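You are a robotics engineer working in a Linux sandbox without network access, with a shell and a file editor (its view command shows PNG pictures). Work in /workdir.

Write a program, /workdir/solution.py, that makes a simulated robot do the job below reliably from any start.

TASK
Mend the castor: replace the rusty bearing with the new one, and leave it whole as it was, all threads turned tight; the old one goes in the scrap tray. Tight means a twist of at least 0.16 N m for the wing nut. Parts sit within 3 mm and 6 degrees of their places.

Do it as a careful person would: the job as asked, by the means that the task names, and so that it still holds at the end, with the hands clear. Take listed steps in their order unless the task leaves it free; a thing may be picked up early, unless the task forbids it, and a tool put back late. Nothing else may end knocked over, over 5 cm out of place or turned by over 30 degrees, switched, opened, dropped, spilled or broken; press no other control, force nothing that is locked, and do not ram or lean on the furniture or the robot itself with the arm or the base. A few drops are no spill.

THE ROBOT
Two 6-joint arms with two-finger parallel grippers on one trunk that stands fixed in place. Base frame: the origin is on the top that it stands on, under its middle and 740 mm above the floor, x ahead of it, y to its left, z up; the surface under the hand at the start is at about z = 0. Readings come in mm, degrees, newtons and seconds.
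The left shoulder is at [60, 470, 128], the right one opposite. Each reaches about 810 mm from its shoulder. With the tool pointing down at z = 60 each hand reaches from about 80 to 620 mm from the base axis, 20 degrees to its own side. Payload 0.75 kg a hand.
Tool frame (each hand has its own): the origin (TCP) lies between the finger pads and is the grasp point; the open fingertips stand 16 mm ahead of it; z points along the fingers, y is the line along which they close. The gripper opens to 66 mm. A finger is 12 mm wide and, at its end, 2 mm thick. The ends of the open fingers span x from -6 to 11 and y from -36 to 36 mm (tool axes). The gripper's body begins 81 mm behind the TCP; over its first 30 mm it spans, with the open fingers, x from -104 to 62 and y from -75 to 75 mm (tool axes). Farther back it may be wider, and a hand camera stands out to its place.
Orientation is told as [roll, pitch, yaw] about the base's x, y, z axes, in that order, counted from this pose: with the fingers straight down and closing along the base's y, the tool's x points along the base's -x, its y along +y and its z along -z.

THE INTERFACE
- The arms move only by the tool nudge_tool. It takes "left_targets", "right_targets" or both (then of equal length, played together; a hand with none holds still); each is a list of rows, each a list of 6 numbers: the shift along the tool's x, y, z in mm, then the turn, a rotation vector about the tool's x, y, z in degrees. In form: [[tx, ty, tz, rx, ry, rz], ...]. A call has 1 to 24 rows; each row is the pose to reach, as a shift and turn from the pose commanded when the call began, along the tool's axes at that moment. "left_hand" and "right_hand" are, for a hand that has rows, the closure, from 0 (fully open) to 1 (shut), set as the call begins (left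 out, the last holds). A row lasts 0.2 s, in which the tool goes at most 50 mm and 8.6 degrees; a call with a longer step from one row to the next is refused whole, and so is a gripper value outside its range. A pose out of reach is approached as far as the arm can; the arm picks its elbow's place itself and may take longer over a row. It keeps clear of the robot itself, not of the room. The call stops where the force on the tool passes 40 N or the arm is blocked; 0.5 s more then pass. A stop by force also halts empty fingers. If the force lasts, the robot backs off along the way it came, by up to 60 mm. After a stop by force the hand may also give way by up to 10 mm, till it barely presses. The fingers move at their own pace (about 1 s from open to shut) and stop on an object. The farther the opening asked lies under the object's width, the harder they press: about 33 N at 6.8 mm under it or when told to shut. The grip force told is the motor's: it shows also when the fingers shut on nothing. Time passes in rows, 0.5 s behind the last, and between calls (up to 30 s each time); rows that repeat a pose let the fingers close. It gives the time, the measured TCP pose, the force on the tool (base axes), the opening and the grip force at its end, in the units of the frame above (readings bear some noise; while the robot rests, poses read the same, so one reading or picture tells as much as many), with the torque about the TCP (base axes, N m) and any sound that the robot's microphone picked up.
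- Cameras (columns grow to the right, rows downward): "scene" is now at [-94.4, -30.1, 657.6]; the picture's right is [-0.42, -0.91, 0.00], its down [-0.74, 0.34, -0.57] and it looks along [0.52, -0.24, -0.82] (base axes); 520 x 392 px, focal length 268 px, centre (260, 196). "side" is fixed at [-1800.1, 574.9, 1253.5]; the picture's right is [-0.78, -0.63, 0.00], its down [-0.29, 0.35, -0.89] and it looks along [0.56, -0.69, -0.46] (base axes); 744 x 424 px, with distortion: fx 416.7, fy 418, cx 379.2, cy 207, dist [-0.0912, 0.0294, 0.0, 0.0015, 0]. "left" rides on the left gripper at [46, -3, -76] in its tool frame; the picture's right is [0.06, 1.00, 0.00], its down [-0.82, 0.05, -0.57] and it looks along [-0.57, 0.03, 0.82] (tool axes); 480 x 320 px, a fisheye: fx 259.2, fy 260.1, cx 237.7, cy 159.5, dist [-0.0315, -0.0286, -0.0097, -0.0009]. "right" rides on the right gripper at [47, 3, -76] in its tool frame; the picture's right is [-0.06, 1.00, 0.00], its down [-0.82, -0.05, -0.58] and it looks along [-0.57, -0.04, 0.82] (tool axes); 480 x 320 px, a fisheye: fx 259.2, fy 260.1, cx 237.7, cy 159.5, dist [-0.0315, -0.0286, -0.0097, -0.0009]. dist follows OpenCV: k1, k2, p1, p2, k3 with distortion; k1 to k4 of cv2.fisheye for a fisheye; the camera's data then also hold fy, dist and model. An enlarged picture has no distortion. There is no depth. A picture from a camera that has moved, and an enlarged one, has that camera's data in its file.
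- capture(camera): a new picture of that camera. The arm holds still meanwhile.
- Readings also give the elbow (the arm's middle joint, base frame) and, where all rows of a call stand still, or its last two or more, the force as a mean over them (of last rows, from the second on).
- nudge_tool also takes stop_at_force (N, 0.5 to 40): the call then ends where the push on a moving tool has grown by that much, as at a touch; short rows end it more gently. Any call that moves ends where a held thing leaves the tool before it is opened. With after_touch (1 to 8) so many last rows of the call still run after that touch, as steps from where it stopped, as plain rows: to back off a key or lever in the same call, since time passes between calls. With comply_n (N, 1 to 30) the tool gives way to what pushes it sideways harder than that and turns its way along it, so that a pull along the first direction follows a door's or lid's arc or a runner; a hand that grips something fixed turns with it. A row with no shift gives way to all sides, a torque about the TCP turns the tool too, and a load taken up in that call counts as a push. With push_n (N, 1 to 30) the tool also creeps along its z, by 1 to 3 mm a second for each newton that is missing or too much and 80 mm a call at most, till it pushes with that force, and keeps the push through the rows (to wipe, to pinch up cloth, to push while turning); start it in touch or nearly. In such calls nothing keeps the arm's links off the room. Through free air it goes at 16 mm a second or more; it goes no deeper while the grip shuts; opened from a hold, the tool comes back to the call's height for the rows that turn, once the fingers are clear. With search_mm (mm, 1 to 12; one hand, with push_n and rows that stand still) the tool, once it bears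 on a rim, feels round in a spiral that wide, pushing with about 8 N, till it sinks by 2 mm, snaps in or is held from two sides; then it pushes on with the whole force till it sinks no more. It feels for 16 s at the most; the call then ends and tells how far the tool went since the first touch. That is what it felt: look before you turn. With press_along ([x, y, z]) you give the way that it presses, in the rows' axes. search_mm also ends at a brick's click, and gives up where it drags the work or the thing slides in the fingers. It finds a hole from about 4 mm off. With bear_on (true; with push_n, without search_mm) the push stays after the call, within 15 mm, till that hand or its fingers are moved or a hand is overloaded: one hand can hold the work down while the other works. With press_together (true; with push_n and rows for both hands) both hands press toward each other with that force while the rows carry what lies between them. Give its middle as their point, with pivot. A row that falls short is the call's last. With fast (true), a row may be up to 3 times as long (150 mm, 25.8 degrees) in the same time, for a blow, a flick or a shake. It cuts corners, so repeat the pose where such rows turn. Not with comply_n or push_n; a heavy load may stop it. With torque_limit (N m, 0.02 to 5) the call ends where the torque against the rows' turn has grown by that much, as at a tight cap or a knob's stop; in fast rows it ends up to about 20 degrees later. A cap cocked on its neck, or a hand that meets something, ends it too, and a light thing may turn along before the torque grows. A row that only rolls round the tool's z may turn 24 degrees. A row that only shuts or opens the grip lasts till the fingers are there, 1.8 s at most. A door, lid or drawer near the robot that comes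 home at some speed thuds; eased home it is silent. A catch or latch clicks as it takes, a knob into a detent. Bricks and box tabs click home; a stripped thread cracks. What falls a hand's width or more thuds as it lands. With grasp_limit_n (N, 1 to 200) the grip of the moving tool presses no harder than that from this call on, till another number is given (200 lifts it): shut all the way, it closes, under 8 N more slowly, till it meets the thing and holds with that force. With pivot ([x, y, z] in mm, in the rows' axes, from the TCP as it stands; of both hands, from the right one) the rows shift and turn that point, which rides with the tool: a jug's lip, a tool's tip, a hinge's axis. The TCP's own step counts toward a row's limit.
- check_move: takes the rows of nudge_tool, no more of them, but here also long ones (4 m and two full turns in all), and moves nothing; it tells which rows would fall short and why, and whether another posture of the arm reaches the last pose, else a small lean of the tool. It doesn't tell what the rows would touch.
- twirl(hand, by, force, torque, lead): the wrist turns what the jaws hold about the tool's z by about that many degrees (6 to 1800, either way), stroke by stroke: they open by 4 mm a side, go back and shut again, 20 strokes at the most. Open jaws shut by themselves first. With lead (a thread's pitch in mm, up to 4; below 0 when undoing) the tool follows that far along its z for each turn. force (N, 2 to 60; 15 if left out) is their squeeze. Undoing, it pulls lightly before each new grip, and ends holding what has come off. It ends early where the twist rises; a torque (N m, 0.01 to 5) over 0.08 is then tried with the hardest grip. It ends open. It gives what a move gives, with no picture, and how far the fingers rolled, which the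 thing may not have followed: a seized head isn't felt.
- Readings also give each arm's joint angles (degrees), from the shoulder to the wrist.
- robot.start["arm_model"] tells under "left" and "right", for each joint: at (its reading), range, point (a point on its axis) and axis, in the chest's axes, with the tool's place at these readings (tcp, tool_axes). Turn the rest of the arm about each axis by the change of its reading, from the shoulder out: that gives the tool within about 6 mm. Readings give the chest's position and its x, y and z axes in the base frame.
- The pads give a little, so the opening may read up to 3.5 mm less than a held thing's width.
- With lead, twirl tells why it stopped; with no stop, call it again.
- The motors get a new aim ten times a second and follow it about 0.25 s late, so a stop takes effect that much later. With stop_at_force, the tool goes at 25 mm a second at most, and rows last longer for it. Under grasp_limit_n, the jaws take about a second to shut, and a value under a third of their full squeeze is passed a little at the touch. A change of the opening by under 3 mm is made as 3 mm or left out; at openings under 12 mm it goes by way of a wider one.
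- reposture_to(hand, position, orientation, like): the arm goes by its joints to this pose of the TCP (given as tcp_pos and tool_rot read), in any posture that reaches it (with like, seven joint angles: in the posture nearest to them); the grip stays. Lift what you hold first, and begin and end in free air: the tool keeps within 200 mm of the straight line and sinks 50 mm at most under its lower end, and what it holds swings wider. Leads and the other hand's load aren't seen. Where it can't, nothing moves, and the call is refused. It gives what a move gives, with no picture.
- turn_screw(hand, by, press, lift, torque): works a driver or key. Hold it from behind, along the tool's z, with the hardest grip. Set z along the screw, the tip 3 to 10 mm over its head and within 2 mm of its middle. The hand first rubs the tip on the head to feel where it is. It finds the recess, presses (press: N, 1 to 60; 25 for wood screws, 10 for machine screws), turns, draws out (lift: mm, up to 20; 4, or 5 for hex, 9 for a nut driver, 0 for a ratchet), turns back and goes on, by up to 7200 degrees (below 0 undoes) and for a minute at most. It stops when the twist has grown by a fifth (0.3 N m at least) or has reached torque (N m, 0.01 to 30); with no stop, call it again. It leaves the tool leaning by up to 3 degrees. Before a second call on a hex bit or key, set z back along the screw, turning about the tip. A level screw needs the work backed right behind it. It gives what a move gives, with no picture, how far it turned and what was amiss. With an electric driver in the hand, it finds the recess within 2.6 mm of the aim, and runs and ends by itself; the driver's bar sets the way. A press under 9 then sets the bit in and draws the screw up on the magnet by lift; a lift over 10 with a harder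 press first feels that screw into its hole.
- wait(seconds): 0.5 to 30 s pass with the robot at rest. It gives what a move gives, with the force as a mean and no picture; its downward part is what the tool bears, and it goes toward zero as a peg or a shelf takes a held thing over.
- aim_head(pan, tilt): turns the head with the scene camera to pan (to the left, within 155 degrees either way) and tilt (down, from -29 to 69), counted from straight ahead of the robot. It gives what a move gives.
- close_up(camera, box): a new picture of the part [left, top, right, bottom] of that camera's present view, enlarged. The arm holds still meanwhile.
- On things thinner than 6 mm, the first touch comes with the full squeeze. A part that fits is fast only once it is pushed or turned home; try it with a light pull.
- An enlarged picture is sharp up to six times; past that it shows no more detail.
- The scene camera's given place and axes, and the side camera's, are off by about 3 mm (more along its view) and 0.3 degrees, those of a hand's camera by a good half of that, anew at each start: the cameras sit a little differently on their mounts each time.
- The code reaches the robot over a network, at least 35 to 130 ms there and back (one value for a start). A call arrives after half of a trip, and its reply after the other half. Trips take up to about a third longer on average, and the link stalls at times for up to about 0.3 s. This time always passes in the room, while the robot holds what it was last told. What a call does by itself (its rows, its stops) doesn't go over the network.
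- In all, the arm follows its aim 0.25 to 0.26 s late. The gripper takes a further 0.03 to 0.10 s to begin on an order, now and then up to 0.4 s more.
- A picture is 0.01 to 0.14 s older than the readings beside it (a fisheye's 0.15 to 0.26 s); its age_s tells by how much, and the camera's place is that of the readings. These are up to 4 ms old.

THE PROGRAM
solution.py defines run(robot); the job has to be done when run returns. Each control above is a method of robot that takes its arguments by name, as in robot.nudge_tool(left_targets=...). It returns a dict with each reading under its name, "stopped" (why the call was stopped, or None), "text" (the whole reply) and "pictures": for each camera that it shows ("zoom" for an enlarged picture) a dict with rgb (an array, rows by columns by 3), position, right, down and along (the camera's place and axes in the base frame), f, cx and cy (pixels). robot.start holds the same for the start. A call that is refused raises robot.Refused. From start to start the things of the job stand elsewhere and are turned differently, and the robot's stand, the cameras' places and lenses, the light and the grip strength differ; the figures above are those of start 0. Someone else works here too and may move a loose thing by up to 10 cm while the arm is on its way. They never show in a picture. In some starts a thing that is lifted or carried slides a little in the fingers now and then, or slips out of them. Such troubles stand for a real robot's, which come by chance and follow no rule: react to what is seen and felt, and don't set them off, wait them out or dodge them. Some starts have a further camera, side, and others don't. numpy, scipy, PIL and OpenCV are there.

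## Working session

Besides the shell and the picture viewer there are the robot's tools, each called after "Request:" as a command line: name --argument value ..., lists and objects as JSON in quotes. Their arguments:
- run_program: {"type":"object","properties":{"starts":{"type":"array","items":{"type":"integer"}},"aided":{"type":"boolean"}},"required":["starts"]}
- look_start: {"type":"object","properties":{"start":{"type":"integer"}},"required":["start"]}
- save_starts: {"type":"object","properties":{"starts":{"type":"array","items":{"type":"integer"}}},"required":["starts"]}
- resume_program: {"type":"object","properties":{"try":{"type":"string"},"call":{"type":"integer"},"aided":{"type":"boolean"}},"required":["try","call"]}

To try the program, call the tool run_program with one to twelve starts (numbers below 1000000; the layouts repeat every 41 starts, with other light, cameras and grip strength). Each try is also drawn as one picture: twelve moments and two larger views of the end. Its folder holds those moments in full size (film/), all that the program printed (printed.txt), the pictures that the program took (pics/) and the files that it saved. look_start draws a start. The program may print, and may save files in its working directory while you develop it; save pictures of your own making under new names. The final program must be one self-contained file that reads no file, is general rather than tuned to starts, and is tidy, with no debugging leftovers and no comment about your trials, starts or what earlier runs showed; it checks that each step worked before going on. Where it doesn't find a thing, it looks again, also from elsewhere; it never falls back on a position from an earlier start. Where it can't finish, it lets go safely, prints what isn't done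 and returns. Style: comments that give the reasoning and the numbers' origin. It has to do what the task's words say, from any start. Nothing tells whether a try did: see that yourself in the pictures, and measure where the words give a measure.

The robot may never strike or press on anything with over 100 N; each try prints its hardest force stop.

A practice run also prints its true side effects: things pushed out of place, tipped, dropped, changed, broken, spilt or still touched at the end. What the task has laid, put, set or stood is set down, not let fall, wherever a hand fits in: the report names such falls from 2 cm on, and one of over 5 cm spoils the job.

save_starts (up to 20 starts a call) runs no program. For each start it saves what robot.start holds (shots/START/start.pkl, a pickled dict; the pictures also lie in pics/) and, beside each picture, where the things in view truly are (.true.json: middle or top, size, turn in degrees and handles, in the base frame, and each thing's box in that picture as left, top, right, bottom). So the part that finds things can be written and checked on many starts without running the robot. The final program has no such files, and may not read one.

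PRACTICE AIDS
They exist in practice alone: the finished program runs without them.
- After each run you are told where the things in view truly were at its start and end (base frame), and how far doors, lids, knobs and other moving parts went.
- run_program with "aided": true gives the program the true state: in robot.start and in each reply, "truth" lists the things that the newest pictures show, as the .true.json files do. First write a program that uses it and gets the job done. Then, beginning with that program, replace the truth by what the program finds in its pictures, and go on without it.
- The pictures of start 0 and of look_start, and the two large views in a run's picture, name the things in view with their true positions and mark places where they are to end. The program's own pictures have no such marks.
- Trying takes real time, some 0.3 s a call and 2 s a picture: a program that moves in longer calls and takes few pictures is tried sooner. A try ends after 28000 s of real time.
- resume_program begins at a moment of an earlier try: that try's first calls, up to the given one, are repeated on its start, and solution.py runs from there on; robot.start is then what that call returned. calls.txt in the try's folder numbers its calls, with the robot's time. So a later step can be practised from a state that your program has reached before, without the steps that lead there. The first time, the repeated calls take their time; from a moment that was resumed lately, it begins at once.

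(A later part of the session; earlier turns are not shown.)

```bash
cd /workdir; cat src/d_room.py src/e_find.py
```

```text
# ---------------------------------------------------------------------------------------------
# What is known of the table
# ---------------------------------------------------------------------------------------------

class Column:
    """An obstacle that stands on the table: a rectangle grown by a radius, up to some height."""

    def __init__(self, p, top, radius=0.0, half=(0, 0), R=LEVEL):
        self.p, self.top, self.radius, self.half, self.R = p * FLAT, top, radius, np.array(half), R

    @classmethod
    def of(cls, box, p, R):
        return cls(p + R @ (box.low + box.high) / 2, box.high[2], 0, (box.high - box.low)[:2] / 2, R)

    def distance(self, points):
        out = abs((points - self.p) @ self.R[:, :2]) - self.half
        beside = norm(np.maximum(out, 0), axis=-1) + np.minimum(out.max(-1), 0) - self.radius
        above = points[..., 2] - self.top
        return np.hypot(np.maximum(beside, 0), np.maximum(above, 0)) + np.minimum(np.maximum(beside, above), 0)

    def rim(self, margin):
        corners = np.array(list(itertools.product((-1, 1), repeat=2))) * self.half @ self.R[:, :2].T
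        return (self.p + corners[:, None] + circle(self.radius + margin)).reshape(-1, 3)


class Chart:
    """A picture redrawn as a plan of the level z, between two corners."""

    def __init__(self, view, low, high, z=4.0, cell=2.5):
        self.view, self.low, self.z, self.cell = view, np.array(low[:2], float), z, cell
        x, y = np.meshgrid(np.arange(low[0], high[0], cell), np.arange(low[1], high[1], cell))
        self.points = np.dstack([x, y, np.full(x.shape, z)])
        self.seen, self.colour = view.shows(self.points), view.colour(self.points)
        # The mat's hue varies by 0.04, and steel, which is the most like it, is 0.2 away.
        self.mat = self.seen & (norm(self.colour[..., :2], axis=-1) < 0.11)

    def covered_by(self, columns, margin=5):
        """The cells on which these columns appear from the camera."""
        mask, eye = np.zeros(self.seen.shape, np.uint8), self.view.p
        for column in columns:
            rim, top = column.rim(margin), min(column.top + margin, eye[2] - 10)
            outline = np.vstack([rim, eye + (rim - eye) * (eye[2] - self.z) / (eye[2] - top)])
            cells = np.round((outline[:, :2] - self.low) / self.cell).astype(np.int32)
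            cv2.fillConvexPoly(mask, cv2.convexHull(cells), 1)
        return mask > 0

    def patches(self, mask, least):
        """The connected pieces of a mask that cover so many mm^2, the largest first."""
        labels = ndimage.label(ndimage.binary_opening(mask & self.seen))[0]
        areas = np.bincount(labels.ravel())[1:] * self.cell ** 2
        return [labels == i + 1 for i in np.argsort(-areas) if areas[i] >= least]

    def rectangle(self, patch):
        """The middle of the smallest rectangle round a patch, and the direction of its long side."""
        middle, sides, angle = cv2.minAreaRect(self.points[patch][:, :2].astype(np.float32))
        return np.r_[middle, 0], angle + 90 * (sides[1] > sides[0])

    def distances(self, mask):
        """A function that tells how far points are from the mask, seen from above."""
        table = ndimage.distance_transform_edt(~mask) * self.cell
        return lambda points: ndimage.map_coordinates(
            table, ((points[:, :2] - self.low) / self.cell).T[::-1], order=1, mode="nearest")

    def spots(self, part, ignored):
        """Places where something of this part's size and hue lies on a plain ground, the best first."""
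        known = self.seen & ~ignored
        like = ~self.mat & hue_is(self.colour, part.hue)
        if part.hue == "grey":
            # Steel that mirrors the mat is still darker or brighter than the mat round it.
            brightness = self.colour[..., 2]
            like |= self.mat & (abs(brightness - ndimage.median_filter(brightness, int(45 / self.cell))) > 0.12)
        like &= known
        size = min(part.radius, 22) / self.cell
        inner, outer = (cv2.getStructuringElement(cv2.MORPH_ELLIPSE, (2 * int(r) + 1,) * 2).astype(np.float32)
                        for r in (size + 1, part.radius / self.cell + 16 / self.cell))
        near, around = (cv2.filter2D(like.astype(np.float32), -1, disc / disc.sum()) for disc in (inner, outer))
        score = ndimage.gaussian_filter(near - around, 4 / self.cell)
        peaks = (score == ndimage.maximum_filter(score, int(30 / self.cell))) & (score > 0.1)
        return self.points[peaks][np.argsort(-score[peaks])]


class Room:
    """Where things are, and how near a hand comes to them."""
    LOW, HIGH = (-20, -500), (620, 500)  # the part of the table that the hands reach
    TALL = 275  # large things that aren't ours may be as high as the leaflet

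    def __init__(self):
        self.castor, self.axes = None, None  # the castor's frame
        self.tray = None  # its pose
        self.stack = {part: part.seat * UP for part in [OLD] + KEPT}  # their feet, from the castor's origin
        self.wings = 0.0  # the direction of the nut's wings, while it is on the stem
        self.lying = {}  # parts and their poses
        self.to_bulk, self.to_clutter = None, None  # distances to large strange things, and to all but bare mat

    def stem_shape(self, without=None):
        """The stem with the rings on it. The nut isn't round, and is dealt with by itself."""
        return Shape([STEM], [(solid, at) for part, at in self.stack.items() if part not in (NUT, without)
                              for solid in part.solids])

    def castor_columns(self):
        return ([Column.of(box, self.castor, self.axes) for box in FRAME]
                + [Column(self.castor, 128, 25), Column(self.castor, STEM_TOP, 8)]
                + [Column(self.castor, at[2] + part.height, part.radius + 1) for part, at in self.stack.items()])

    def grounds(self):
        """The outlines of the plate and the tray, on which a part could come to lie."""
        return [Column.of(PLATE, self.castor, self.axes)] + ([Column.of(TRAY, *self.tray)] if self.tray else [])

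    def tray_walls(self):
        (p, R), (x, y, top) = self.tray, TRAY.high
        return [Column(p + R @ [a * (x - 2), b * (y - 2), 0], top, 2, (abs(b) * x, abs(a) * y), R)
                for a, b in ((1, 0), (-1, 0), (0, 1), (0, -1))]

    def columns(self, without=None, plate=True):
        return (self.castor_columns() + [Column.of(PLATE, self.castor, self.axes)] * plate
                + (self.tray_walls() if self.tray else [])
                + [self.column_of(part) for part in self.lying if part is not without])

    def column_of(self, part):
        p, R = self.lying[part]
        middle, hull = p + R @ part.middle, p + part.corners @ R.T
        return Column(middle, hull[:, 2].max(), norm((hull - middle) * FLAT, axis=1).max())

    def taken(self, place):
        """Whether a known part lies there; the race and the cover could pass for each other."""
        return any(norm((p + R @ part.middle - place) * FLAT) < 0.8 * part.radius for part, (p, R) in self.lying.items())

    def in_tray(self, place):
        return bool(self.tray) and TRAY.hollow.holds((place * FLAT - self.tray[0]) @ self.tray[1] + 9 * UP)

    def floor(self, place):
        if self.in_tray(place):
            return TRAY.hollow.low[2]
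        return PLATE.high[2] * PLATE.holds((place * FLAT - self.castor) @ self.axes + UP)

    def resting(self, part, place, axes):
        """Where a part's foot is, when it lies in this attitude with its middle over a place."""
        p = (place - axes @ part.middle) * FLAT
        corners = p + part.corners @ axes.T
        lowest = corners[:, 2].min()
        return p + (self.floor(corners[corners[:, 2] < lowest + 1].mean(0)) - lowest) * UP

    def clearance(self, p, R, gap, columns, load=()):
        """The least room round a hand in this pose, less a margin that grows away from its fingertips."""
        balls = np.vstack([BODY, Fingers(gap).hull(), np.c_[np.reshape(load, (-1, 3)), np.zeros(len(load))]])
        points = p + balls[:, :3] @ R.T
        room = np.min([column.distance(points) for column in columns], 0)
        room = np.minimum(room, np.hypot(self.to_bulk(points), np.maximum(points[:, 2] - self.TALL, 0)))
        room[:len(BODY)] = np.minimum(room, points[:, 2])[:len(BODY)]
        # The hand's attitude is sure to some 3 degrees: a twentieth of the lever.
        return (room - balls[:, 3] - 0.05 * norm(balls[:, :3] - TIP, axis=1)).min()

    def arm_clearance(self, arm, q, gap, columns):
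        """The same for these joint angles, with the forearm and whatever the hand holds."""
        p, R, joints, _ = arm.chain.links(q)
        load = arm.grasp[0] + arm.part.corners @ arm.grasp[1].T if arm.part else ()
        forearm = np.linspace(joints[2], joints[4], 10)
        return min(self.clearance(p + arm.shift, arm.skew @ R, gap, columns, load),
                   min(column.distance(forearm).min() for column in columns) - 45)


# ---------------------------------------------------------------------------------------------
# Getting about, and finding things
# ---------------------------------------------------------------------------------------------

class Scout:
    """Moves the hands from place to place, and keeps the Room up to date."""
    LEAN = 15  # lets the hands reach over the stem, and still grips a flat ring low on both sides
    GATE = 242  # the height at which fingertips and held parts pass over the stem

    def __init__(self, robot):
        self.link, self.room = Link(robot), Room()
        self.arms = [Arm(self.link, side) for side in ("left", "right")]
        self.fitter = None  # the arm that works on the castor

    def home_pose(self, arm):
        """Over the arm's own side of the table, where it hides none of the work from the head."""
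        place = np.array([240, 0.8 * arm.chain.shoulder[1], 320])
        return place, tool_axes(arm.heading(place), self.LEAN)

    def go_home(self, arm):
        p, R = self.home_pose(arm)
        if norm(arm.pose()[0] - p) > 40:
            self.travel(arm, p, R)

    def travel(self, arm, p, R):
        """Go to a pose by the shortest of some simple routes that keeps clear of everything."""
        arm.recall(p, R)
        start, goal = arm.joints(), arm.joints_for(p, R, slack=2)
        if goal is None:
            raise Mishap("a pose is out of reach")
        if self.room.to_bulk is None:
            return arm.swing(goal, rest=2)  # nothing is known yet, but the hands begin above everything
        stops, exits = [start, goal], []
        for ways_out in (self.ways_out(arm, start), self.ways_out(arm, goal)):
            first = len(stops)
            stops += ways_out
            own = range(first, len(stops))
            exits.append([()] + [(i,) for i in own] + [(i, j) for i in own for j in own[-1:] if i != j])
        places = [arm.chain.forward(q)[0] for q in stops]
        routes = [(0, *out, *back[::-1], 1) for out, back in itertools.product(*exits)]
        routes.sort(key=lambda route: sum(norm(places[i] - places[j]) + 60 for i, j in zip(route, route[1:])))
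        columns, legs = self.room.columns(), {}

        def room_at(q):
            return min(self.room.arm_clearance(arm, q, arm.gap(), columns), arm.chain.forward(q)[0][2] - 35)

        def spare(i, j):
            """The soft arm strays by some 15 mm on its way, but less near the ends of it."""
            if (i, j) not in legs:
                count = int(max(norm(places[i] - places[j]) / 14, abs(stops[i] - stops[j]).max() / 6)) + 2
                legs[i, j] = min(room_at(q) - min(16, *(room - 2 + 0.1 * norm(arm.chain.forward(q)[0] - place)
                                                        for room, place in ends))
                                 for q in np.linspace(stops[i], stops[j], count))
            return legs[i, j]

        ends = [(room_at(start), places[0]), (room_at(goal), places[1])]
        for allowance, route in itertools.product((0, 8), routes):
            if all(spare(i, j) >= -allowance for i, j in zip(route, route[1:])):
                for i in route[1:]:
                    arm.swing(stops[i], rest=2 * (i == 1))
                return None
        raise Mishap("there is no clear way")

    def ways_out(self, arm, q):
        """Joint angles above and behind a pose; the last are high up and drawn in toward the shoulder."""
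        p, R, _ = arm.chain.forward(q)
        p, R = p + arm.shift, arm.skew @ R
        back = -unit(R[:, 0] * -FLAT)
        poses = [(p + rise * UP + behind * back, R) for rise, behind in ((70, 0), (10, 90), (70, 90), (210, 0), (150, 90))
                 if p[2] + rise < 330]
        out = (p - arm.chain.shoulder) * FLAT
        high = arm.chain.shoulder * FLAT + unit(out) * np.clip(norm(out) - 100, 250, 430) + 300 * UP
        poses.append((high, tool_axes(arm.heading(p), self.LEAN)))
        return [q for pose in poses if (q := arm.joints_for(*pose)) is not None]

    def close_up(self, view, place, radius):
        """An enlarged picture of what that view showed round a place."""
        middle, half = view.project(place), radius * view.f[0] / norm(place - view.p) * 1.15
        box = np.r_[np.maximum(middle - half, 0), np.minimum(middle + half, view.size)]
        for arm in self.arms:
            if arm.side == view.camera:
                return arm.look(box)
        return self.link.picture(view.camera, box)

    def head_views(self):
        """Pictures of the table with the arms out of the way: straight ahead, then to either side."""
        for arm in self.arms:
            self.go_home(arm)
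        for pan in (0, -30, 30):
            self.link("aim_head", pan=pan, tilt=58)
            view = self.link.picture("scene")
            self.link.learn_hue(view, Chart(view, (60, -350), (480, 350), cell=10).points)
            yield view

    def hand_views(self):
        """Pictures from the hands: round the castor, which hides things from the head, then farther off."""
        room = self.room
        away = bearing_of(room.castor)
        places = [room.castor + 110 * toward(away + angle) for angle in (0, 60, -60, 180)]
        for place in places + [np.array([x, y, 0]) for x in (380, 160) for y in (-250, 0, 250)]:
            for arm, turn in itertools.product(sorted(self.arms, key=lambda a: norm(a.chain.shoulder - place)), (1, 0)):
                # Along the head's line of sight, the castor would be in the way once more.
                heading = arm.heading(place) + turn * 45 * np.sign(arm.heading(place))
                p, R = place - 150 * toward(heading) + 230 * UP, tool_axes(heading, self.LEAN)
                q = arm.joints_for(p, R)
                if q is not None and room.arm_clearance(arm, q, OPEN, room.columns()) > 25 and not arm.part:
                    self.use(arm)
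                    self.travel(arm, p, R)
                    view = arm.look(None)
                    fit = find_pose(view, Shape([PLATE], room.stem_shape().solids), room.castor, room.axes, 6, [1.5, 1.5, 1],
                                    80 * UP)
                    if fit.quality > Fit.FAIR:
                        arm.correct(view, fit, room.castor, keep=False)  # from so far off, it is only rough
                    yield view
                    break

    def use(self, arm):
        """Make room for this arm, and have its camera ready."""
        for other in self.arms:
            if other is not arm:
                self.go_home(other)
        for turn in (0, -25, 25):
            if arm.mount is None:
                p, R = self.home_pose(arm)
                self.travel(arm, p, rot(z=turn) @ R)
                arm.open()
                arm.calibrate()
        if arm.mount is None:
            raise Impasse(f"the {arm.side} hand's camera doesn't show its fingers")

    def find_castor(self, view):
        """The red bumper high over a blue plate; the leaflet's drawings of them are too small to pass."""
        room = self.room
        low, high = (Chart(view, room.LOW, room.HIGH, z) for z in (9, BUMPER.seat + 14))
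        for plate in low.patches(hue_is(low.colour, "blue"), 5000):
            middle, along = low.rectangle(plate)
            for red in high.patches(hue_is(high.colour, "red") & (norm((high.points - middle) * FLAT, axis=2) < 90), 1200):
                place = high.points[red].mean(0) * FLAT
                axes = rot(z=along + 180 * (toward(along) @ (middle - place) < 0))
                fit = find_pose(self.close_up(view, place + 100 * UP, 150), Shape([PLATE], room.stem_shape().solids),
                                place, axes, [8, 5, 2], [0.3, 0.3, 4])
                if fit.quality > Fit.FAIR:
                    room.castor, room.axes = fit.p * FLAT, levelled(fit.R)
                    return True
        return False

    def find_tray(self, view):
        chart = Chart(view, self.room.LOW, self.room.HIGH, z=20)
        for patch in chart.patches(hue_is(chart.colour, "orange"), 4000):
            middle, along = chart.rectangle(patch)
            fit = find_pose(self.close_up(view, middle, 110), Shape([TRAY]), middle, rot(z=along - 90), [5, 5, 0], [0, 0, 5])
            if fit.quality > Fit.FAIR:
                self.room.tray = fit.p * FLAT, fit.R
                return True
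        return False

    def map_table(self, view):
        """Note where the mat is bare, what else stands on it, and which parts are no longer where they lay."""
        room = self.room
        chart = Chart(view, np.subtract(room.LOW, 60), np.add(room.HIGH, 60))
        for part, (p, _) in list(room.lying.items()):
            spot = norm((chart.points - p) * FLAT, axis=2) < part.radius + 10
            # Steel may mirror the mat's hue, but it isn't so evenly bright.
            if chart.mat[spot].mean() > 0.95 and chart.colour[spot][:, 2].std() < 0.04:
                del room.lying[part]
        clutter = ndimage.binary_opening(~chart.mat)
        strange = clutter & ~chart.covered_by(room.columns() + room.grounds(), 12)
        room.to_clutter = chart.distances(clutter)
        room.to_bulk = chart.distances(np.any([~chart.seen, *chart.patches(strange, 4500)], 0))

    def identify(self, view, part, spot):
        """If the part is what the view shows round that point: its Fit, and which way of it is up."""
        room, found = self.room, []
        guesses = [(rot(x=tilt), 2) for tilt in (0, *part.rests)]  # attitudes, and how unsure they are
        if part.winged:
            guesses += [(rot(x=90) @ rot(z=spin), 6) for spin in (-16, 16)]  # rolled till a wing touches
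        elif len({room.floor(spot + aside) for aside in circle(part.radius)}) > 1:
            guesses.append((rot(x=18), 6))  # leaning on the plate or the tray
        for attitude, unsure in guesses:
            yaws = range(0, 360, 30) if abs(attitude[2, 2]) < 0.99 else range(0, 180, 45) if part.winged else (0,)
            fits = [Fit(view, part.shape, self.sighted(view, part, spot, axes), axes, [6, 6, 3],
                        [unsure, unsure, 15 * (len(yaws) > 1)], part.middle)
                    for axes in (rot(z=yaw) @ attitude for yaw in yaws)]
            rough = max(fits, key=lambda fit: fit.quality)
            fit = Fit(view, part.shape, rough.p, rough.R, 2, [0.75 * unsure, 0.75 * unsure, 5], part.middle)
            # Among so many guesses, chance does better: the odd attitudes need a clearer case.
            if fit.quality > Fit.FAIR + 0.06 * tipped(attitude) and self.looks_like(view, part, fit):
                found.append((fit.quality - 0.02 * tipped(attitude) - 0.03 * (unsure > 2), fit,
                              fit.R[2] if unsure > 2 else attitude[2]))
                if fit.quality > 0.8 and 180 not in part.rests:
                    break
        return max(found, key=lambda entry: entry[0])[1:] if found else None

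    def sighted(self, view, part, point, axes):
        """Where a part lies whose middle is seen toward this point: from afar, its distance is unsure."""
        height = (self.room.resting(part, point, axes) + axes @ part.middle)[2]
        return self.room.resting(part, view.on_plane(view.project(point), height), axes)

    @staticmethod
    def looks_like(view, part, fit):
        """Several rings have much the same outline: tell them apart by their colour."""
        top = part.solids[0].outline[:, 1].max()
        points = fit.p + (circle(0.85 * part.solids[0].outline[:, 0].max(), 36) + 0.9 * top * UP) @ fit.R.T
        points = points[view.shows(points)]
        return len(points) > 5 and hue_is(view.colour(points), part.hue).mean() > 0.3

    def search_view(self, view, part):
        room = self.room
        chart = Chart(view, room.LOW, room.HIGH, part.height / 2 + 2)
        # Seen at a grazing angle, nothing can be told apart.
        grazing = norm((chart.points - view.p) * FLAT, axis=2) > 1.6 * view.p[2]
        spots = chart.spots(part, grazing | chart.covered_by(room.columns(plate=False), 3))
        for spot in [spot for spot in spots[room.to_bulk(spots) > 10] if not room.taken(spot)][:4]:
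            zoom = self.close_up(view, spot, 60)
            if found := self.identify(zoom, part, spot):
                fit, axes = found[0], levelled(found[0].R, found[1])
                place = self.sighted(zoom, part, fit.p + fit.R @ part.middle, axes)
                if not room.taken(place + axes @ part.middle):
                    room.lying[part] = place, axes
                    return True
        return False

    def loose_parts(self):
        """The parts whose place isn't known."""
        known = [*self.room.stack, *self.room.lying, *(arm.part for arm in self.arms)]
        return [part for part in [NEW, OLD] + KEPT if part not in known]

    def take_stock(self):
        """Look the table over, and search for whatever is missing."""
        room = self.room
        room.tray = None
        for view in self.head_views():
            if room.castor is None and not self.find_castor(view):
                continue
            if room.tray is None:
                self.find_tray(view)
                self.map_table(view)
            for part in self.loose_parts():
                self.search_view(view, part)
            if room.tray:
                break
        if room.castor is None:
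            raise Impasse("the castor is nowhere to be seen")
        self.fitter = min(self.arms, key=lambda arm: norm(arm.chain.shoulder - room.castor))
        if self.loose_parts() or not room.tray:
            self.meet_castor()
            for view in self.hand_views():
                if (room.tray or self.find_tray(view)) and all([self.search_view(view, p) for p in self.loose_parts()]):
                    break

    def meet_castor(self):
        """The fitter's first look at the castor, from so far off that its unknown error does no harm."""
        arm, room = self.fitter, self.room
        heading = arm.heading(room.castor)
        for behind, turn in ((75, 0), (100, 0), (75, 20)):
            if arm.errors:
                return
            self.use(arm)
            self.travel(arm, room.castor - behind * toward(heading + turn) + 255 * UP, tool_axes(heading + turn, self.LEAN))
            view = arm.look()
            middle = (BUMPER.seat + BUMPER.height / 2) * UP
            chart = Chart(view, room.castor - 70, room.castor + 70, middle[2], cell=1.5)
            for red in chart.patches(hue_is(chart.colour, "red"), 1200)[:1]:
                rough = Fit(view, room.stem_shape(), chart.points[red].mean(0) * FLAT, LEVEL, [4, 4, 6], [3, 3, 0], middle)
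                fit = find_pose(view, room.stem_shape(), rough.p, rough.R, 2, [2, 2, 0], middle)
                if fit.quality > Fit.FAIR:
                    arm.correct(view, fit, room.castor)
        if not arm.errors:
            raise Impasse("the hand's camera doesn't find the castor")
```

```bash
cd /workdir; sed -n 1,390p src/f_job.py
```

```text
# ---------------------------------------------------------------------------------------------
# The job
# ---------------------------------------------------------------------------------------------

class Job(Scout):
    ASIDE, SCRAP, CASTOR = "aside", "in the scrap tray", "on the castor"
    HOVER = 60  # the height from which the hand looks at what lies on the table
    TIGHT = 0.32  # N m: twice what is asked, since the wrist's friction blurs the reading by half of that

    def __init__(self, robot):
        super().__init__(robot)
        self.tight = True  # the nut
        self.searches, self.reviewed = 0, False  # how often running a part was looked for in vain; see review
        self.steps = ([(part, self.ASIDE) for part in KEPT[::-1]] + [(OLD, self.SCRAP)]
                      + [(part, self.CASTOR) for part in [NEW] + KEPT])

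    # ----- On the table -----

    def stance(self, arm, part, poses, width, least):
        """Of poses (cost, p, R), the cheapest in which the hand has room to come down, with an opening."""
        room = self.room
        columns, best = room.columns(without=part), (np.inf, None)
        for cost, p, R in sorted(poses, key=lambda pose: pose[0]):
            if cost > best[0] or arm.slack(p + self.HOVER * UP, R) < 15:
                continue
            for gap, price in ((OPEN, 0), (min(width + 7, OPEN), 1)):
                spare = room.clearance(p, R, gap, columns)
                if spare > least:
                    spare = min(spare, *(room.clearance(p + rise * UP, R, gap, columns) for rise in (20, 40, self.HOVER)))
                total = cost + price + max(12 - spare, 0) ** 2 / 15
                if spare > least and total < best[0]:
                    q, high = (arm.joints_for(p + rise * UP, R) for rise in (0, self.HOVER + 10))
                    # Where the wrist is straight, the slightest turn makes the forearm spin.
                    if (q is not None and high is not None and min(abs(q[4]), abs(high[4])) > 8 and abs(q - high).max() < 25
                            and room.arm_clearance(arm, q, gap, columns) > least - 20 * bool(arm.part)):
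                        best = total, (p, R, gap)
        return best[1]

    @staticmethod
    def oddness(arm, place, heading):
        return abs(wrap(heading - arm.heading(place))) / 25

    def least_lean(self, height=THREAD_END + NUT.hold):
        """As upright as the fitter can be at this height on the stem; at full stretch it would jerk."""
        arm, place = self.fitter, self.room.castor + (height + TIP[2]) * UP
        return next((lean for lean in np.arange(0, 10, 0.5)
                     if arm.slack(place, tool_axes(arm.heading(place), lean)) > 20), 10)

    def grips(self, arm, part, place, axes):
        """The poses in which the hand can take a part that stands upright, each with a cost."""
        headings, leans = arm.heading(place) + np.arange(-105, 106, 7.5), (self.LEAN, 22, 29, 36)
        if part.winged:
            headings, leans = bearing_of(axes[:, 0]) + np.array([0, 180]), self.least_lean() + np.arange(0, 25, 8)
        for heading, lean in itertools.product(headings, leans):
            R = tool_axes(heading, lean)
            yield (self.oddness(arm, place, heading) + (lean - leans[0]) / 7,
                   place + max(part.hold, 2.5) * UP - R @ part.pinch, R)

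    def righting_grips(self, arm, part, place, axes):
        """The same for a part that has tipped over. The fingers close along the axis that it has tipped
        about, and lean so that leaning the other way stands it up: the table allows -45 to 50 degrees."""
        headings = bearing_of(axes[:, 2]) + np.array([0, 180])
        if not tipped(-axes):
            headings = bearing_of(axes[:, 0]) + np.arange(90, 450, 180 if part.winged else 20)
        for heading, lean in itertools.product(headings, range(-44, 37, 5)):
            R = tool_axes(heading, lean)
            upright = bearing_of(-(axes[:, 2] @ R)[[2, 0]])
            # The fingers reach a little past the widest point. A wing of the nut lies right on the table.
            tip = place + axes @ part.waist + 3 * R[:, 2]
            if part.winged:
                tip = (tip + 3 * R[:, 2]) * FLAT
            tip[2] = max(tip[2], self.room.floor(tip) + 1 + 5.5 * abs(R[2, 0]))
            yield (self.oddness(arm, place, heading) / 2 + abs(lean - self.LEAN) / 30
                   + max(upright - 45, -40 - upright, 0) / 2, tip - R @ TIP, R)

    def hooking_poses(self, arm, place, axes):
        """For a nut on its side: the fingertips before the mouth of its bore, leaning toward it if they can."""
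        for turn, lean in itertools.product(np.arange(0, 360, 15), range(-40, 41, 10)):
            R = tool_axes(bearing_of(axes[:, 2]) + turn, lean)
            yield (self.oddness(arm, place, bearing_of(axes[:, 2]) + turn) / 2 + 8 * (0.6 + R[:, 2] @ axes[:, 2]),
                   place + 24 * axes[:, 2] - 1.5 * UP - R @ TIP, R)

    def grasp_for(self, arm, part, place, axes, least):
        if part.winged and abs(axes[2, 2]) < 0.4:
            return self.stance(arm, part, self.hooking_poses(arm, place, axes), -7, least)
        poses = (self.righting_grips if tipped(axes) else self.grips)(arm, part, place, axes)
        return self.stance(arm, part, poses, part.span(axes), least)

    def pick_up(self, part, arms):
        """With the first of these arms that can."""
        room = self.room
        place, axes = room.lying[part]
        # Where it is tight, the margins may be eaten into: the soft arm comes to no harm by a touch.
        arm, grasp = next(((arm, grasp) for least in (1, -4) for arm in arms
                           if (grasp := self.grasp_for(arm, part, place, axes, least))), (None, None))
        if not arm:
            del room.lying[part]
            raise Mishap(f"no hand can get at the {part.name}")
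        p, R, gap = grasp
        self.use(arm)
        self.travel(arm, p + self.HOVER * UP, R)
        self.spot_lying(arm, part)
        rise = room.column_of(part).top + 9 - (p + R @ TIP)[2]
        arm.reach(p + rise * UP, R, 2, 2, rest=1)
        view = arm.look()
        fit = find_pose(view, part.shape, *room.lying[part], 2, [1, 1, 4], part.middle)
        if fit.quality < Fit.FAIR:
            del room.lying[part]
            raise Mishap(f"the {part.name} isn't under the hand")
        arm.correct(view, fit, place, axes[2])
        # Follow the part's turn about the vertical, as far as its shape tells one.
        planned, axes = axes, levelled(fit.R, axes[2])
        if part.winged or tipped(axes) and tipped(-axes):
            telling = 0 if part.winged else 2
            turn = rot(z=wrap(bearing_of(axes[:, telling]) - bearing_of(planned[:, telling]), 180))
            p, R = place + turn @ (p - place), turn @ R
        hooking = part.winged and abs(axes[2, 2]) < 0.4
        if gap < OPEN or hooking:
            arm.open(0 if hooking else gap)
        arm.reach(p + rise * UP, R, 1.2, 3)
        arm.reach(p, R, 1.0, 3)
        if hooking:
            return self.tip_up_nut(arm, place, axes)
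        arm.take(part, place, axes)
        del room.lying[part]
        arm.line(arm.pose()[0] + self.HOVER * UP)

    def tip_up_nut(self, arm, place, axes):
        """Lift the nut's top end over the rim of its foot: it is past its balance at 38 degrees."""
        start, ahead = arm.pose()[0], -unit(axes[:, 2] * FLAT)
        for forward, rise in ((10, 0), (21, 8), (33, 16)):
            arm.line(start + forward * ahead + rise * UP, speed=25)
        arm.line(arm.pose()[0] + (self.HOVER - 15) * UP, rest=2)
        arm.open()
        axes = rot(z=bearing_of(axes[:, 0]))
        self.room.lying[NUT] = self.room.resting(NUT, place + 12 * ahead, axes), axes
        self.spot_lying(arm, NUT, own=True)

    def spot_lying(self, arm, part, own=False):
        """Find a part below the hand, and correct the arm by it. If the hand has only just put it
        there (`own`), it is rather the part's place that isn't known exactly."""
        room, view = self.room, arm.look()
        place, axes = room.lying.pop(part)
        fit, up = find_pose(view, part.shape, place, axes, 4, [2, 2, 6], part.middle), axes[2]
        if fit.quality < Fit.GOOD or not self.looks_like(view, part, fit):
            chart = Chart(view, place - 70, place + 70, room.floor(place) + part.height / 2, cell=1.5)
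            found = (self.identify(view, part, spot) for spot in chart.spots(part, ~chart.seen)[:2])
            fit, up = next(filter(None, found), (None, None))
        if not fit or tilt_of(fit.R @ up) > 12:
            raise Mishap(f"the {part.name} isn't where it lay")
        seen = levelled(fit.R, up)
        # The readings are less than 20 mm off: any more, and it is the part that has moved.
        moved = norm((fit.p - place) * FLAT) > 20 or norm(seen[:, 2] - axes[:, 2]) > 0.35
        if own or moved:
            place = room.resting(part, fit.p + fit.R @ part.middle, seen)
        if abs(fit.p[2] - place[2]) > 15:
            raise Mishap(f"the {part.name} isn't where it lay")
        arm.correct(view, fit, place, up)
        room.lying[part] = place, seen
        if moved and (not own or tipped(seen)):
            raise Mishap(f"the {part.name} has moved")

    def landing(self, arm, place, heading, short=0):
        """The pose in which the held part touches down on a place, so many degrees short of upright."""
        lean = arm.load_lean()
        R = tool_axes(heading, lean - np.sign(lean) * short) if short else arm.pose_for_load(place, heading)[1]
        p = self.room.resting(arm.part, place, R @ arm.grasp[1]) - R @ arm.grasp[0]
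        # The fingertips may reach lower than the part.
        return p + max(self.room.floor(place) + 1 - (p + R @ TIP)[2], 0) * UP, R

    def way_down(self, arm, place, short=0, least=1.0):
        """The heading in which the arm can set down what it holds at this place, or None."""
        poses = [(self.oddness(arm, place, heading), *self.landing(arm, place, heading, short))
                 for heading in arm.heading(place) + np.arange(-45, 46, 7.5)]
        stance = self.stance(arm, arm.part, poses, arm.gap(), least)
        return bearing_of(stance[1][:, 1]) - 90 if stance else None

    def free_spot(self, arm, taker):
        """A place on the bare mat where the arm can put its part down and the taker can pick it up."""
        room, part = self.room, arm.part
        spots = np.array(list(itertools.product(range(80, 480, 15), range(-420, 421, 15), [0])), float)
        columns = room.columns() + room.grounds()
        spare = np.minimum(room.to_clutter(spots), np.min([column.distance(spots) for column in columns], 0))
        # Comfortably within reach, near the castor, and with room for open fingers all round.
        cost = (sum(np.maximum(abs(norm((spots - a.chain.shoulder) * FLAT, axis=1) - 400) - 60, 0) for a in (arm, taker))
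                + 0.3 * norm(spots - room.castor, axis=1) + 6 * np.maximum(70 - spare, 0))
        if NEW in room.lying:
            cost += 2 * np.maximum(130 - norm(spots - room.lying[NEW][0], axis=1), 0)
        cost[spare < part.radius + 14] = np.inf
        # If the hand can't lean far enough to stand a part up, the nut settles by itself from 38 degrees,
        # and the flat cover from 74. Failing that, the part is laid down for a better grip.
        lean = arm.load_lean()
        shorts = [short for short in (0, 10, 20, 30, 38, 74, *part.rests) if -46 < lean - np.sign(lean) * short < 67]
        for short, (least, count) in itertools.product(shorts, ((10, 60), (2, 300))):
            for spot in spots[np.argsort(cost)[:min(count, np.isfinite(cost).sum())]]:
                if self.way_down(arm, spot, short, least) is not None and (
                        taker is arm or arm.askew or self.grasp_for(taker, part, spot, rot(z=taker.heading(spot)), least)):
                    return spot, short
        raise Impasse(f"there is no free place for the {part.name}")

    def set_down(self, arm, place, short=0):
        room, part = self.room, arm.part
        heading = self.way_down(arm, place, short)
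        p, R = self.landing(arm, place, heading, short)
        self.use(arm)
        self.travel(arm, p + (self.HOVER + 10) * UP, R)
        self.check_ground(arm, place)
        p, R = self.landing(arm, place, heading, short)
        # The last centimetre is felt for.
        arm.reach(p + 11 * UP, R, 3, 2)
        for _ in range(3):
            before = arm.pose()[0][2]
            arm.press(3)
            if arm.pose()[0][2] < p[2] + 4 or arm.pose()[0][2] > before - 1:
                break
        if arm.pose()[0][2] > p[2] + 15:
            raise Mishap(f"something is in the way under the {part.name}")
        at, axes = arm.load()
        arm.open(min(arm.gap() + 14, OPEN))
        arm.line(arm.pose()[0] + self.HOVER * UP, rest=2)
        arm.open()
        if arm.askew:
            self.take_stock()  # how it has settled can't be seen from a hand that leans so far
        else:
            room.lying[part] = at * FLAT + room.floor(place) * UP, levelled(axes)
            self.spot_lying(arm, part, own=True)

    def check_ground(self, arm, place):
        """Someone may have moved the tray, or have put something on the free place."""
        room = self.room
        if room.in_tray(place):
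            view = arm.look(None)
            fit = find_pose(view, Shape([TRAY]), *room.tray, 6, [2, 2, 3], 14 * UP)
            chart = Chart(view, fit.p - 35, fit.p + 35)
            # The floor's sheen makes it paler than the walls, but it stays far redder than the mat.
            on_floor = (chart.colour[chart.seen][:, 0] > 0.4).mean() > 0.9
            if fit.quality > Fit.FAIR and norm((fit.p - room.tray[0]) * FLAT) < 22 and on_floor:
                return arm.correct(view, fit, room.tray[0])
        else:
            chart = Chart(arm.look(), place - 50, place + 50)
            if not chart.patches(~chart.mat & (norm((chart.points - place) * FLAT, axis=2) < arm.part.radius + 10), 120):
                return None
        self.take_stock()
        raise Mishap("the place to set it down has changed")

    # ----- On the stem -----

    def gate_pose(self):
        arm, castor = self.fitter, self.room.castor
        R = tool_axes(arm.heading(castor), self.LEAN)
        return castor + (self.GATE + 3) * UP - R @ TIP, R

    def go_over_stem(self, p, R):
        arm = self.fitter
        self.use(arm)
        if norm((arm.tip() - self.room.castor) * FLAT) > 15:
            self.travel(arm, p, R)
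        arm.reach(p, R, 5, 2, rest=1)

    def sight(self, play=2.0, doubtful=None, view=None):
        """Correct the fitter's pose by a look at the castor, leaving out a part whose place is in doubt."""
        arm, room = self.fitter, self.room
        view = view or arm.look()
        blockers = list(view.blockers)
        for part in {doubtful, NUT} & room.stack.keys():
            view.block(part.shape, room.castor + room.stack[part], rot(z=room.wings))
        # A look down the stem tells least about the height, above all past a part in the fingers.
        fit = find_pose(view, room.stem_shape(doubtful), room.castor, LEVEL,
                        np.multiply(play, [1, 1, 0.05 if arm.part else 0.4]), np.multiply(play, [0.4, 0.4, 0]), 160 * UP)
        view.blockers = blockers
        if fit.quality < Fit.FAIR:
            raise Mishap("the castor doesn't look as it should")
        arm.correct(view, fit, room.castor)
        return view

    def fit_on_stem(self, view, part, places, spins=(0,), unsure=False):
        """The best fit of a part near any of these places, with the rest of the stack in the way."""
        room, blockers = self.room, list(view.blockers)
        view.block(room.stem_shape(without=part), room.castor, LEVEL)
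        if part.winged:  # the thread centres the nut
            play, turn = (1.5 if unsure else [0.4, 0.4, 1.5]), [0.2, 0.2, 10]
        else:  # the rings have play, and may sit cocked where they have stuck
            play, turn = [1, 1, 1.5], np.multiply([1, 1, 0], 6 if unsure else 0.5)
        fits = [Fit(view, part.shape, room.castor + at, rot(z=room.wings + spin), play, turn, part.middle)
                for at in places for spin in spins]
        view.blockers = blockers
        return max(fits, key=lambda fit: fit.quality * (fit.p[2] > part.seat - 3))

    def gauge(self, part, play=2.0, spins=(0,)):
        """See just how a part sits on the stem; if it isn't as expected, look all along the stem."""
        room, view = self.room, self.fitter.look()
        # A ring that has stuck near the top may hide all the rest.
        with contextlib.suppress(Mishap):
            self.sight(play, part, view)
        expected = room.stack.pop(part) * UP
        fit = self.fit_on_stem(view, part, [expected], spins, unsure=not part.winged and expected[2] > part.seat + 3)
        # The nut mirrors the mat all over, and never shows all its edges.
        if fit.quality < (0.58 if part.winged else Fit.GOOD):
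            heights = np.arange(part.seat, STEM_TOP - 3, 4)
            fit = self.fit_on_stem(view, part, [expected, *np.outer(heights, UP)],
                                   range(0, 180, 30) if part.winged else spins, unsure=True)
        if fit.quality < Fit.FAIR or not self.looks_like(view, part, fit):
            raise Mishap(f"the {part.name} isn't on the stem")
        at = room.stack[part] = fit.p - room.castor
        if part.winged:
            # How far the wings have turned tells the nut's height more finely than its outline does.
            turned = wrap(bearing_of(fit.R[:, 0]) - room.wings, 180)
            room.wings += turned
            reckoned = expected[2] + turned / 360 * PITCH
            if abs(at[2] - reckoned) < 3:
                at[2] = 0.75 * reckoned + 0.25 * at[2]
        elif at[2] < part.seat + 2:
            # The bores leave a ring 1.2 mm of play; what seems more is the camera's error.
            at[:] = at * min(1, 1.2 / norm(at[:2])) * FLAT + part.seat * UP
            self.sight(1.0, view=view)
        return fit

    def seated(self, part):
        return part in self.room.stack and self.room.stack[part][2] < part.seat + 2

    def grip_on_stem(self, part):
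        arm, room = self.fitter, self.room
        self.go_over_stem(*self.gate_pose())
        cocked = self.gauge(part, play=3.0).R
        place, heading = room.castor + room.stack[part], arm.heading(room.castor)
        R = tool_axes(heading, self.LEAN)
        tip = place + part.hold * UP
        if part in (OLD, NEW):
            # A bearing is a tight fit, and the fingers hold that only 14 mm or more behind their tips.
            # These find room between the fork's legs, and the lean takes the gripper's body past the stem.
            R = tool_axes(heading + wrap(bearing_of(room.axes[:, 1]) - heading, 180), 28)
            tip = place + part.middle + 17 * R[:, 2]
            self.move_on_stem(place[2] + part.height + 12 - arm.tip()[2], wrap(bearing_of(-R[:, 0]) - heading))
        over = tip * FLAT + (place[2] + part.height + 8) * UP
        arm.reach(over - R @ TIP, R, 2, 2, rest=1)
        if self.seated(part) and part not in (OLD, NEW):
            self.sight()
        else:
            self.sight_ring(part, LEVEL if self.seated(part) else cocked)
        arm.reach(over - R @ TIP, R, 1.2, 3)
        arm.reach(tip - R @ TIP, R, 1.0, 4)
        arm.take(part, place, LEVEL)
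        del room.stack[part]

    def sight_ring(self, part, axes):
        """Like sight, by one ring alone: from close by, little else of the castor shows its outline."""
        arm, room = self.fitter, self.room
        view, place = arm.look(), room.castor + room.stack[part]
        view.block(room.stem_shape(without=part), room.castor, LEVEL)
        fit = find_pose(view, part.shape, place, axes, 3, [1, 1, 0], part.middle)
        if fit.quality < Fit.FAIR:
            raise Mishap(f"the {part.name} isn't under the hand")
        arm.correct(view, fit, place, axes[2])

    def move_on_stem(self, rise, turn):
        """Move the fingertips along the stem and round it, in short enough pieces that they keep to it."""
        arm = self.fitter
        pieces = int(abs(turn) / 25) + 1
        for _ in range(pieces):
            R = rot(z=turn / pieces) @ arm.pose()[1]
            arm.line(arm.tip() + rise / pieces * UP - R @ TIP, R, 60)

    def draw_off(self):
        """Lift the held part off the stem; one that sticks is pulled, but no harder than it needs."""
        arm = self.fitter
        before = arm.load()[0][2]
        if before < STEM_TOP and arm.part is not NUT:
            # The arm gives about a millimetre to the newton, so this pulls with 16 N at the most.
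            arm.line(arm.pose()[0] + 16 * UP, speed=40)
            if arm.load()[0][2] - before > 10 and arm.part not in (OLD, NEW):
                self.shed()
            elif not self.force_along(UP, 14, lambda: STEM_TOP + 1 - arm.load()[0][2]):
                arm.relax()
                raise Mishap(f"the {arm.part.name} won't come off")
        if arm.part is NUT:
            # The upright hand is near the end of its reach here, so it leans again once the nut is clear.
            arm.reach(arm.pose()[0] + max(STEM_TOP + 3 - arm.load()[0][2], 0) * UP, arm.pose()[1], 2, 1)
            p, R = self.gate_pose()
            arm.line(p - 12 * UP, R)
        else:
            arm.reach(arm.pose()[0] + (self.GATE - 6 - arm.load()[0][2]) * UP, arm.pose()[1], 5, 1)

    def force_along(self, way, force, left, most=30):
        """Press that way with a force that grows whenever the hand sticks, till no distance is `left`."""
        for _ in range(24):
            before = left()
            if before < 0:
                return True
            # Through free air the hand creeps by 3 mm a row or more: don't overshoot by much.
            self.fitter.press(force, int(np.clip(before / 3, 6, 14)), way)
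```

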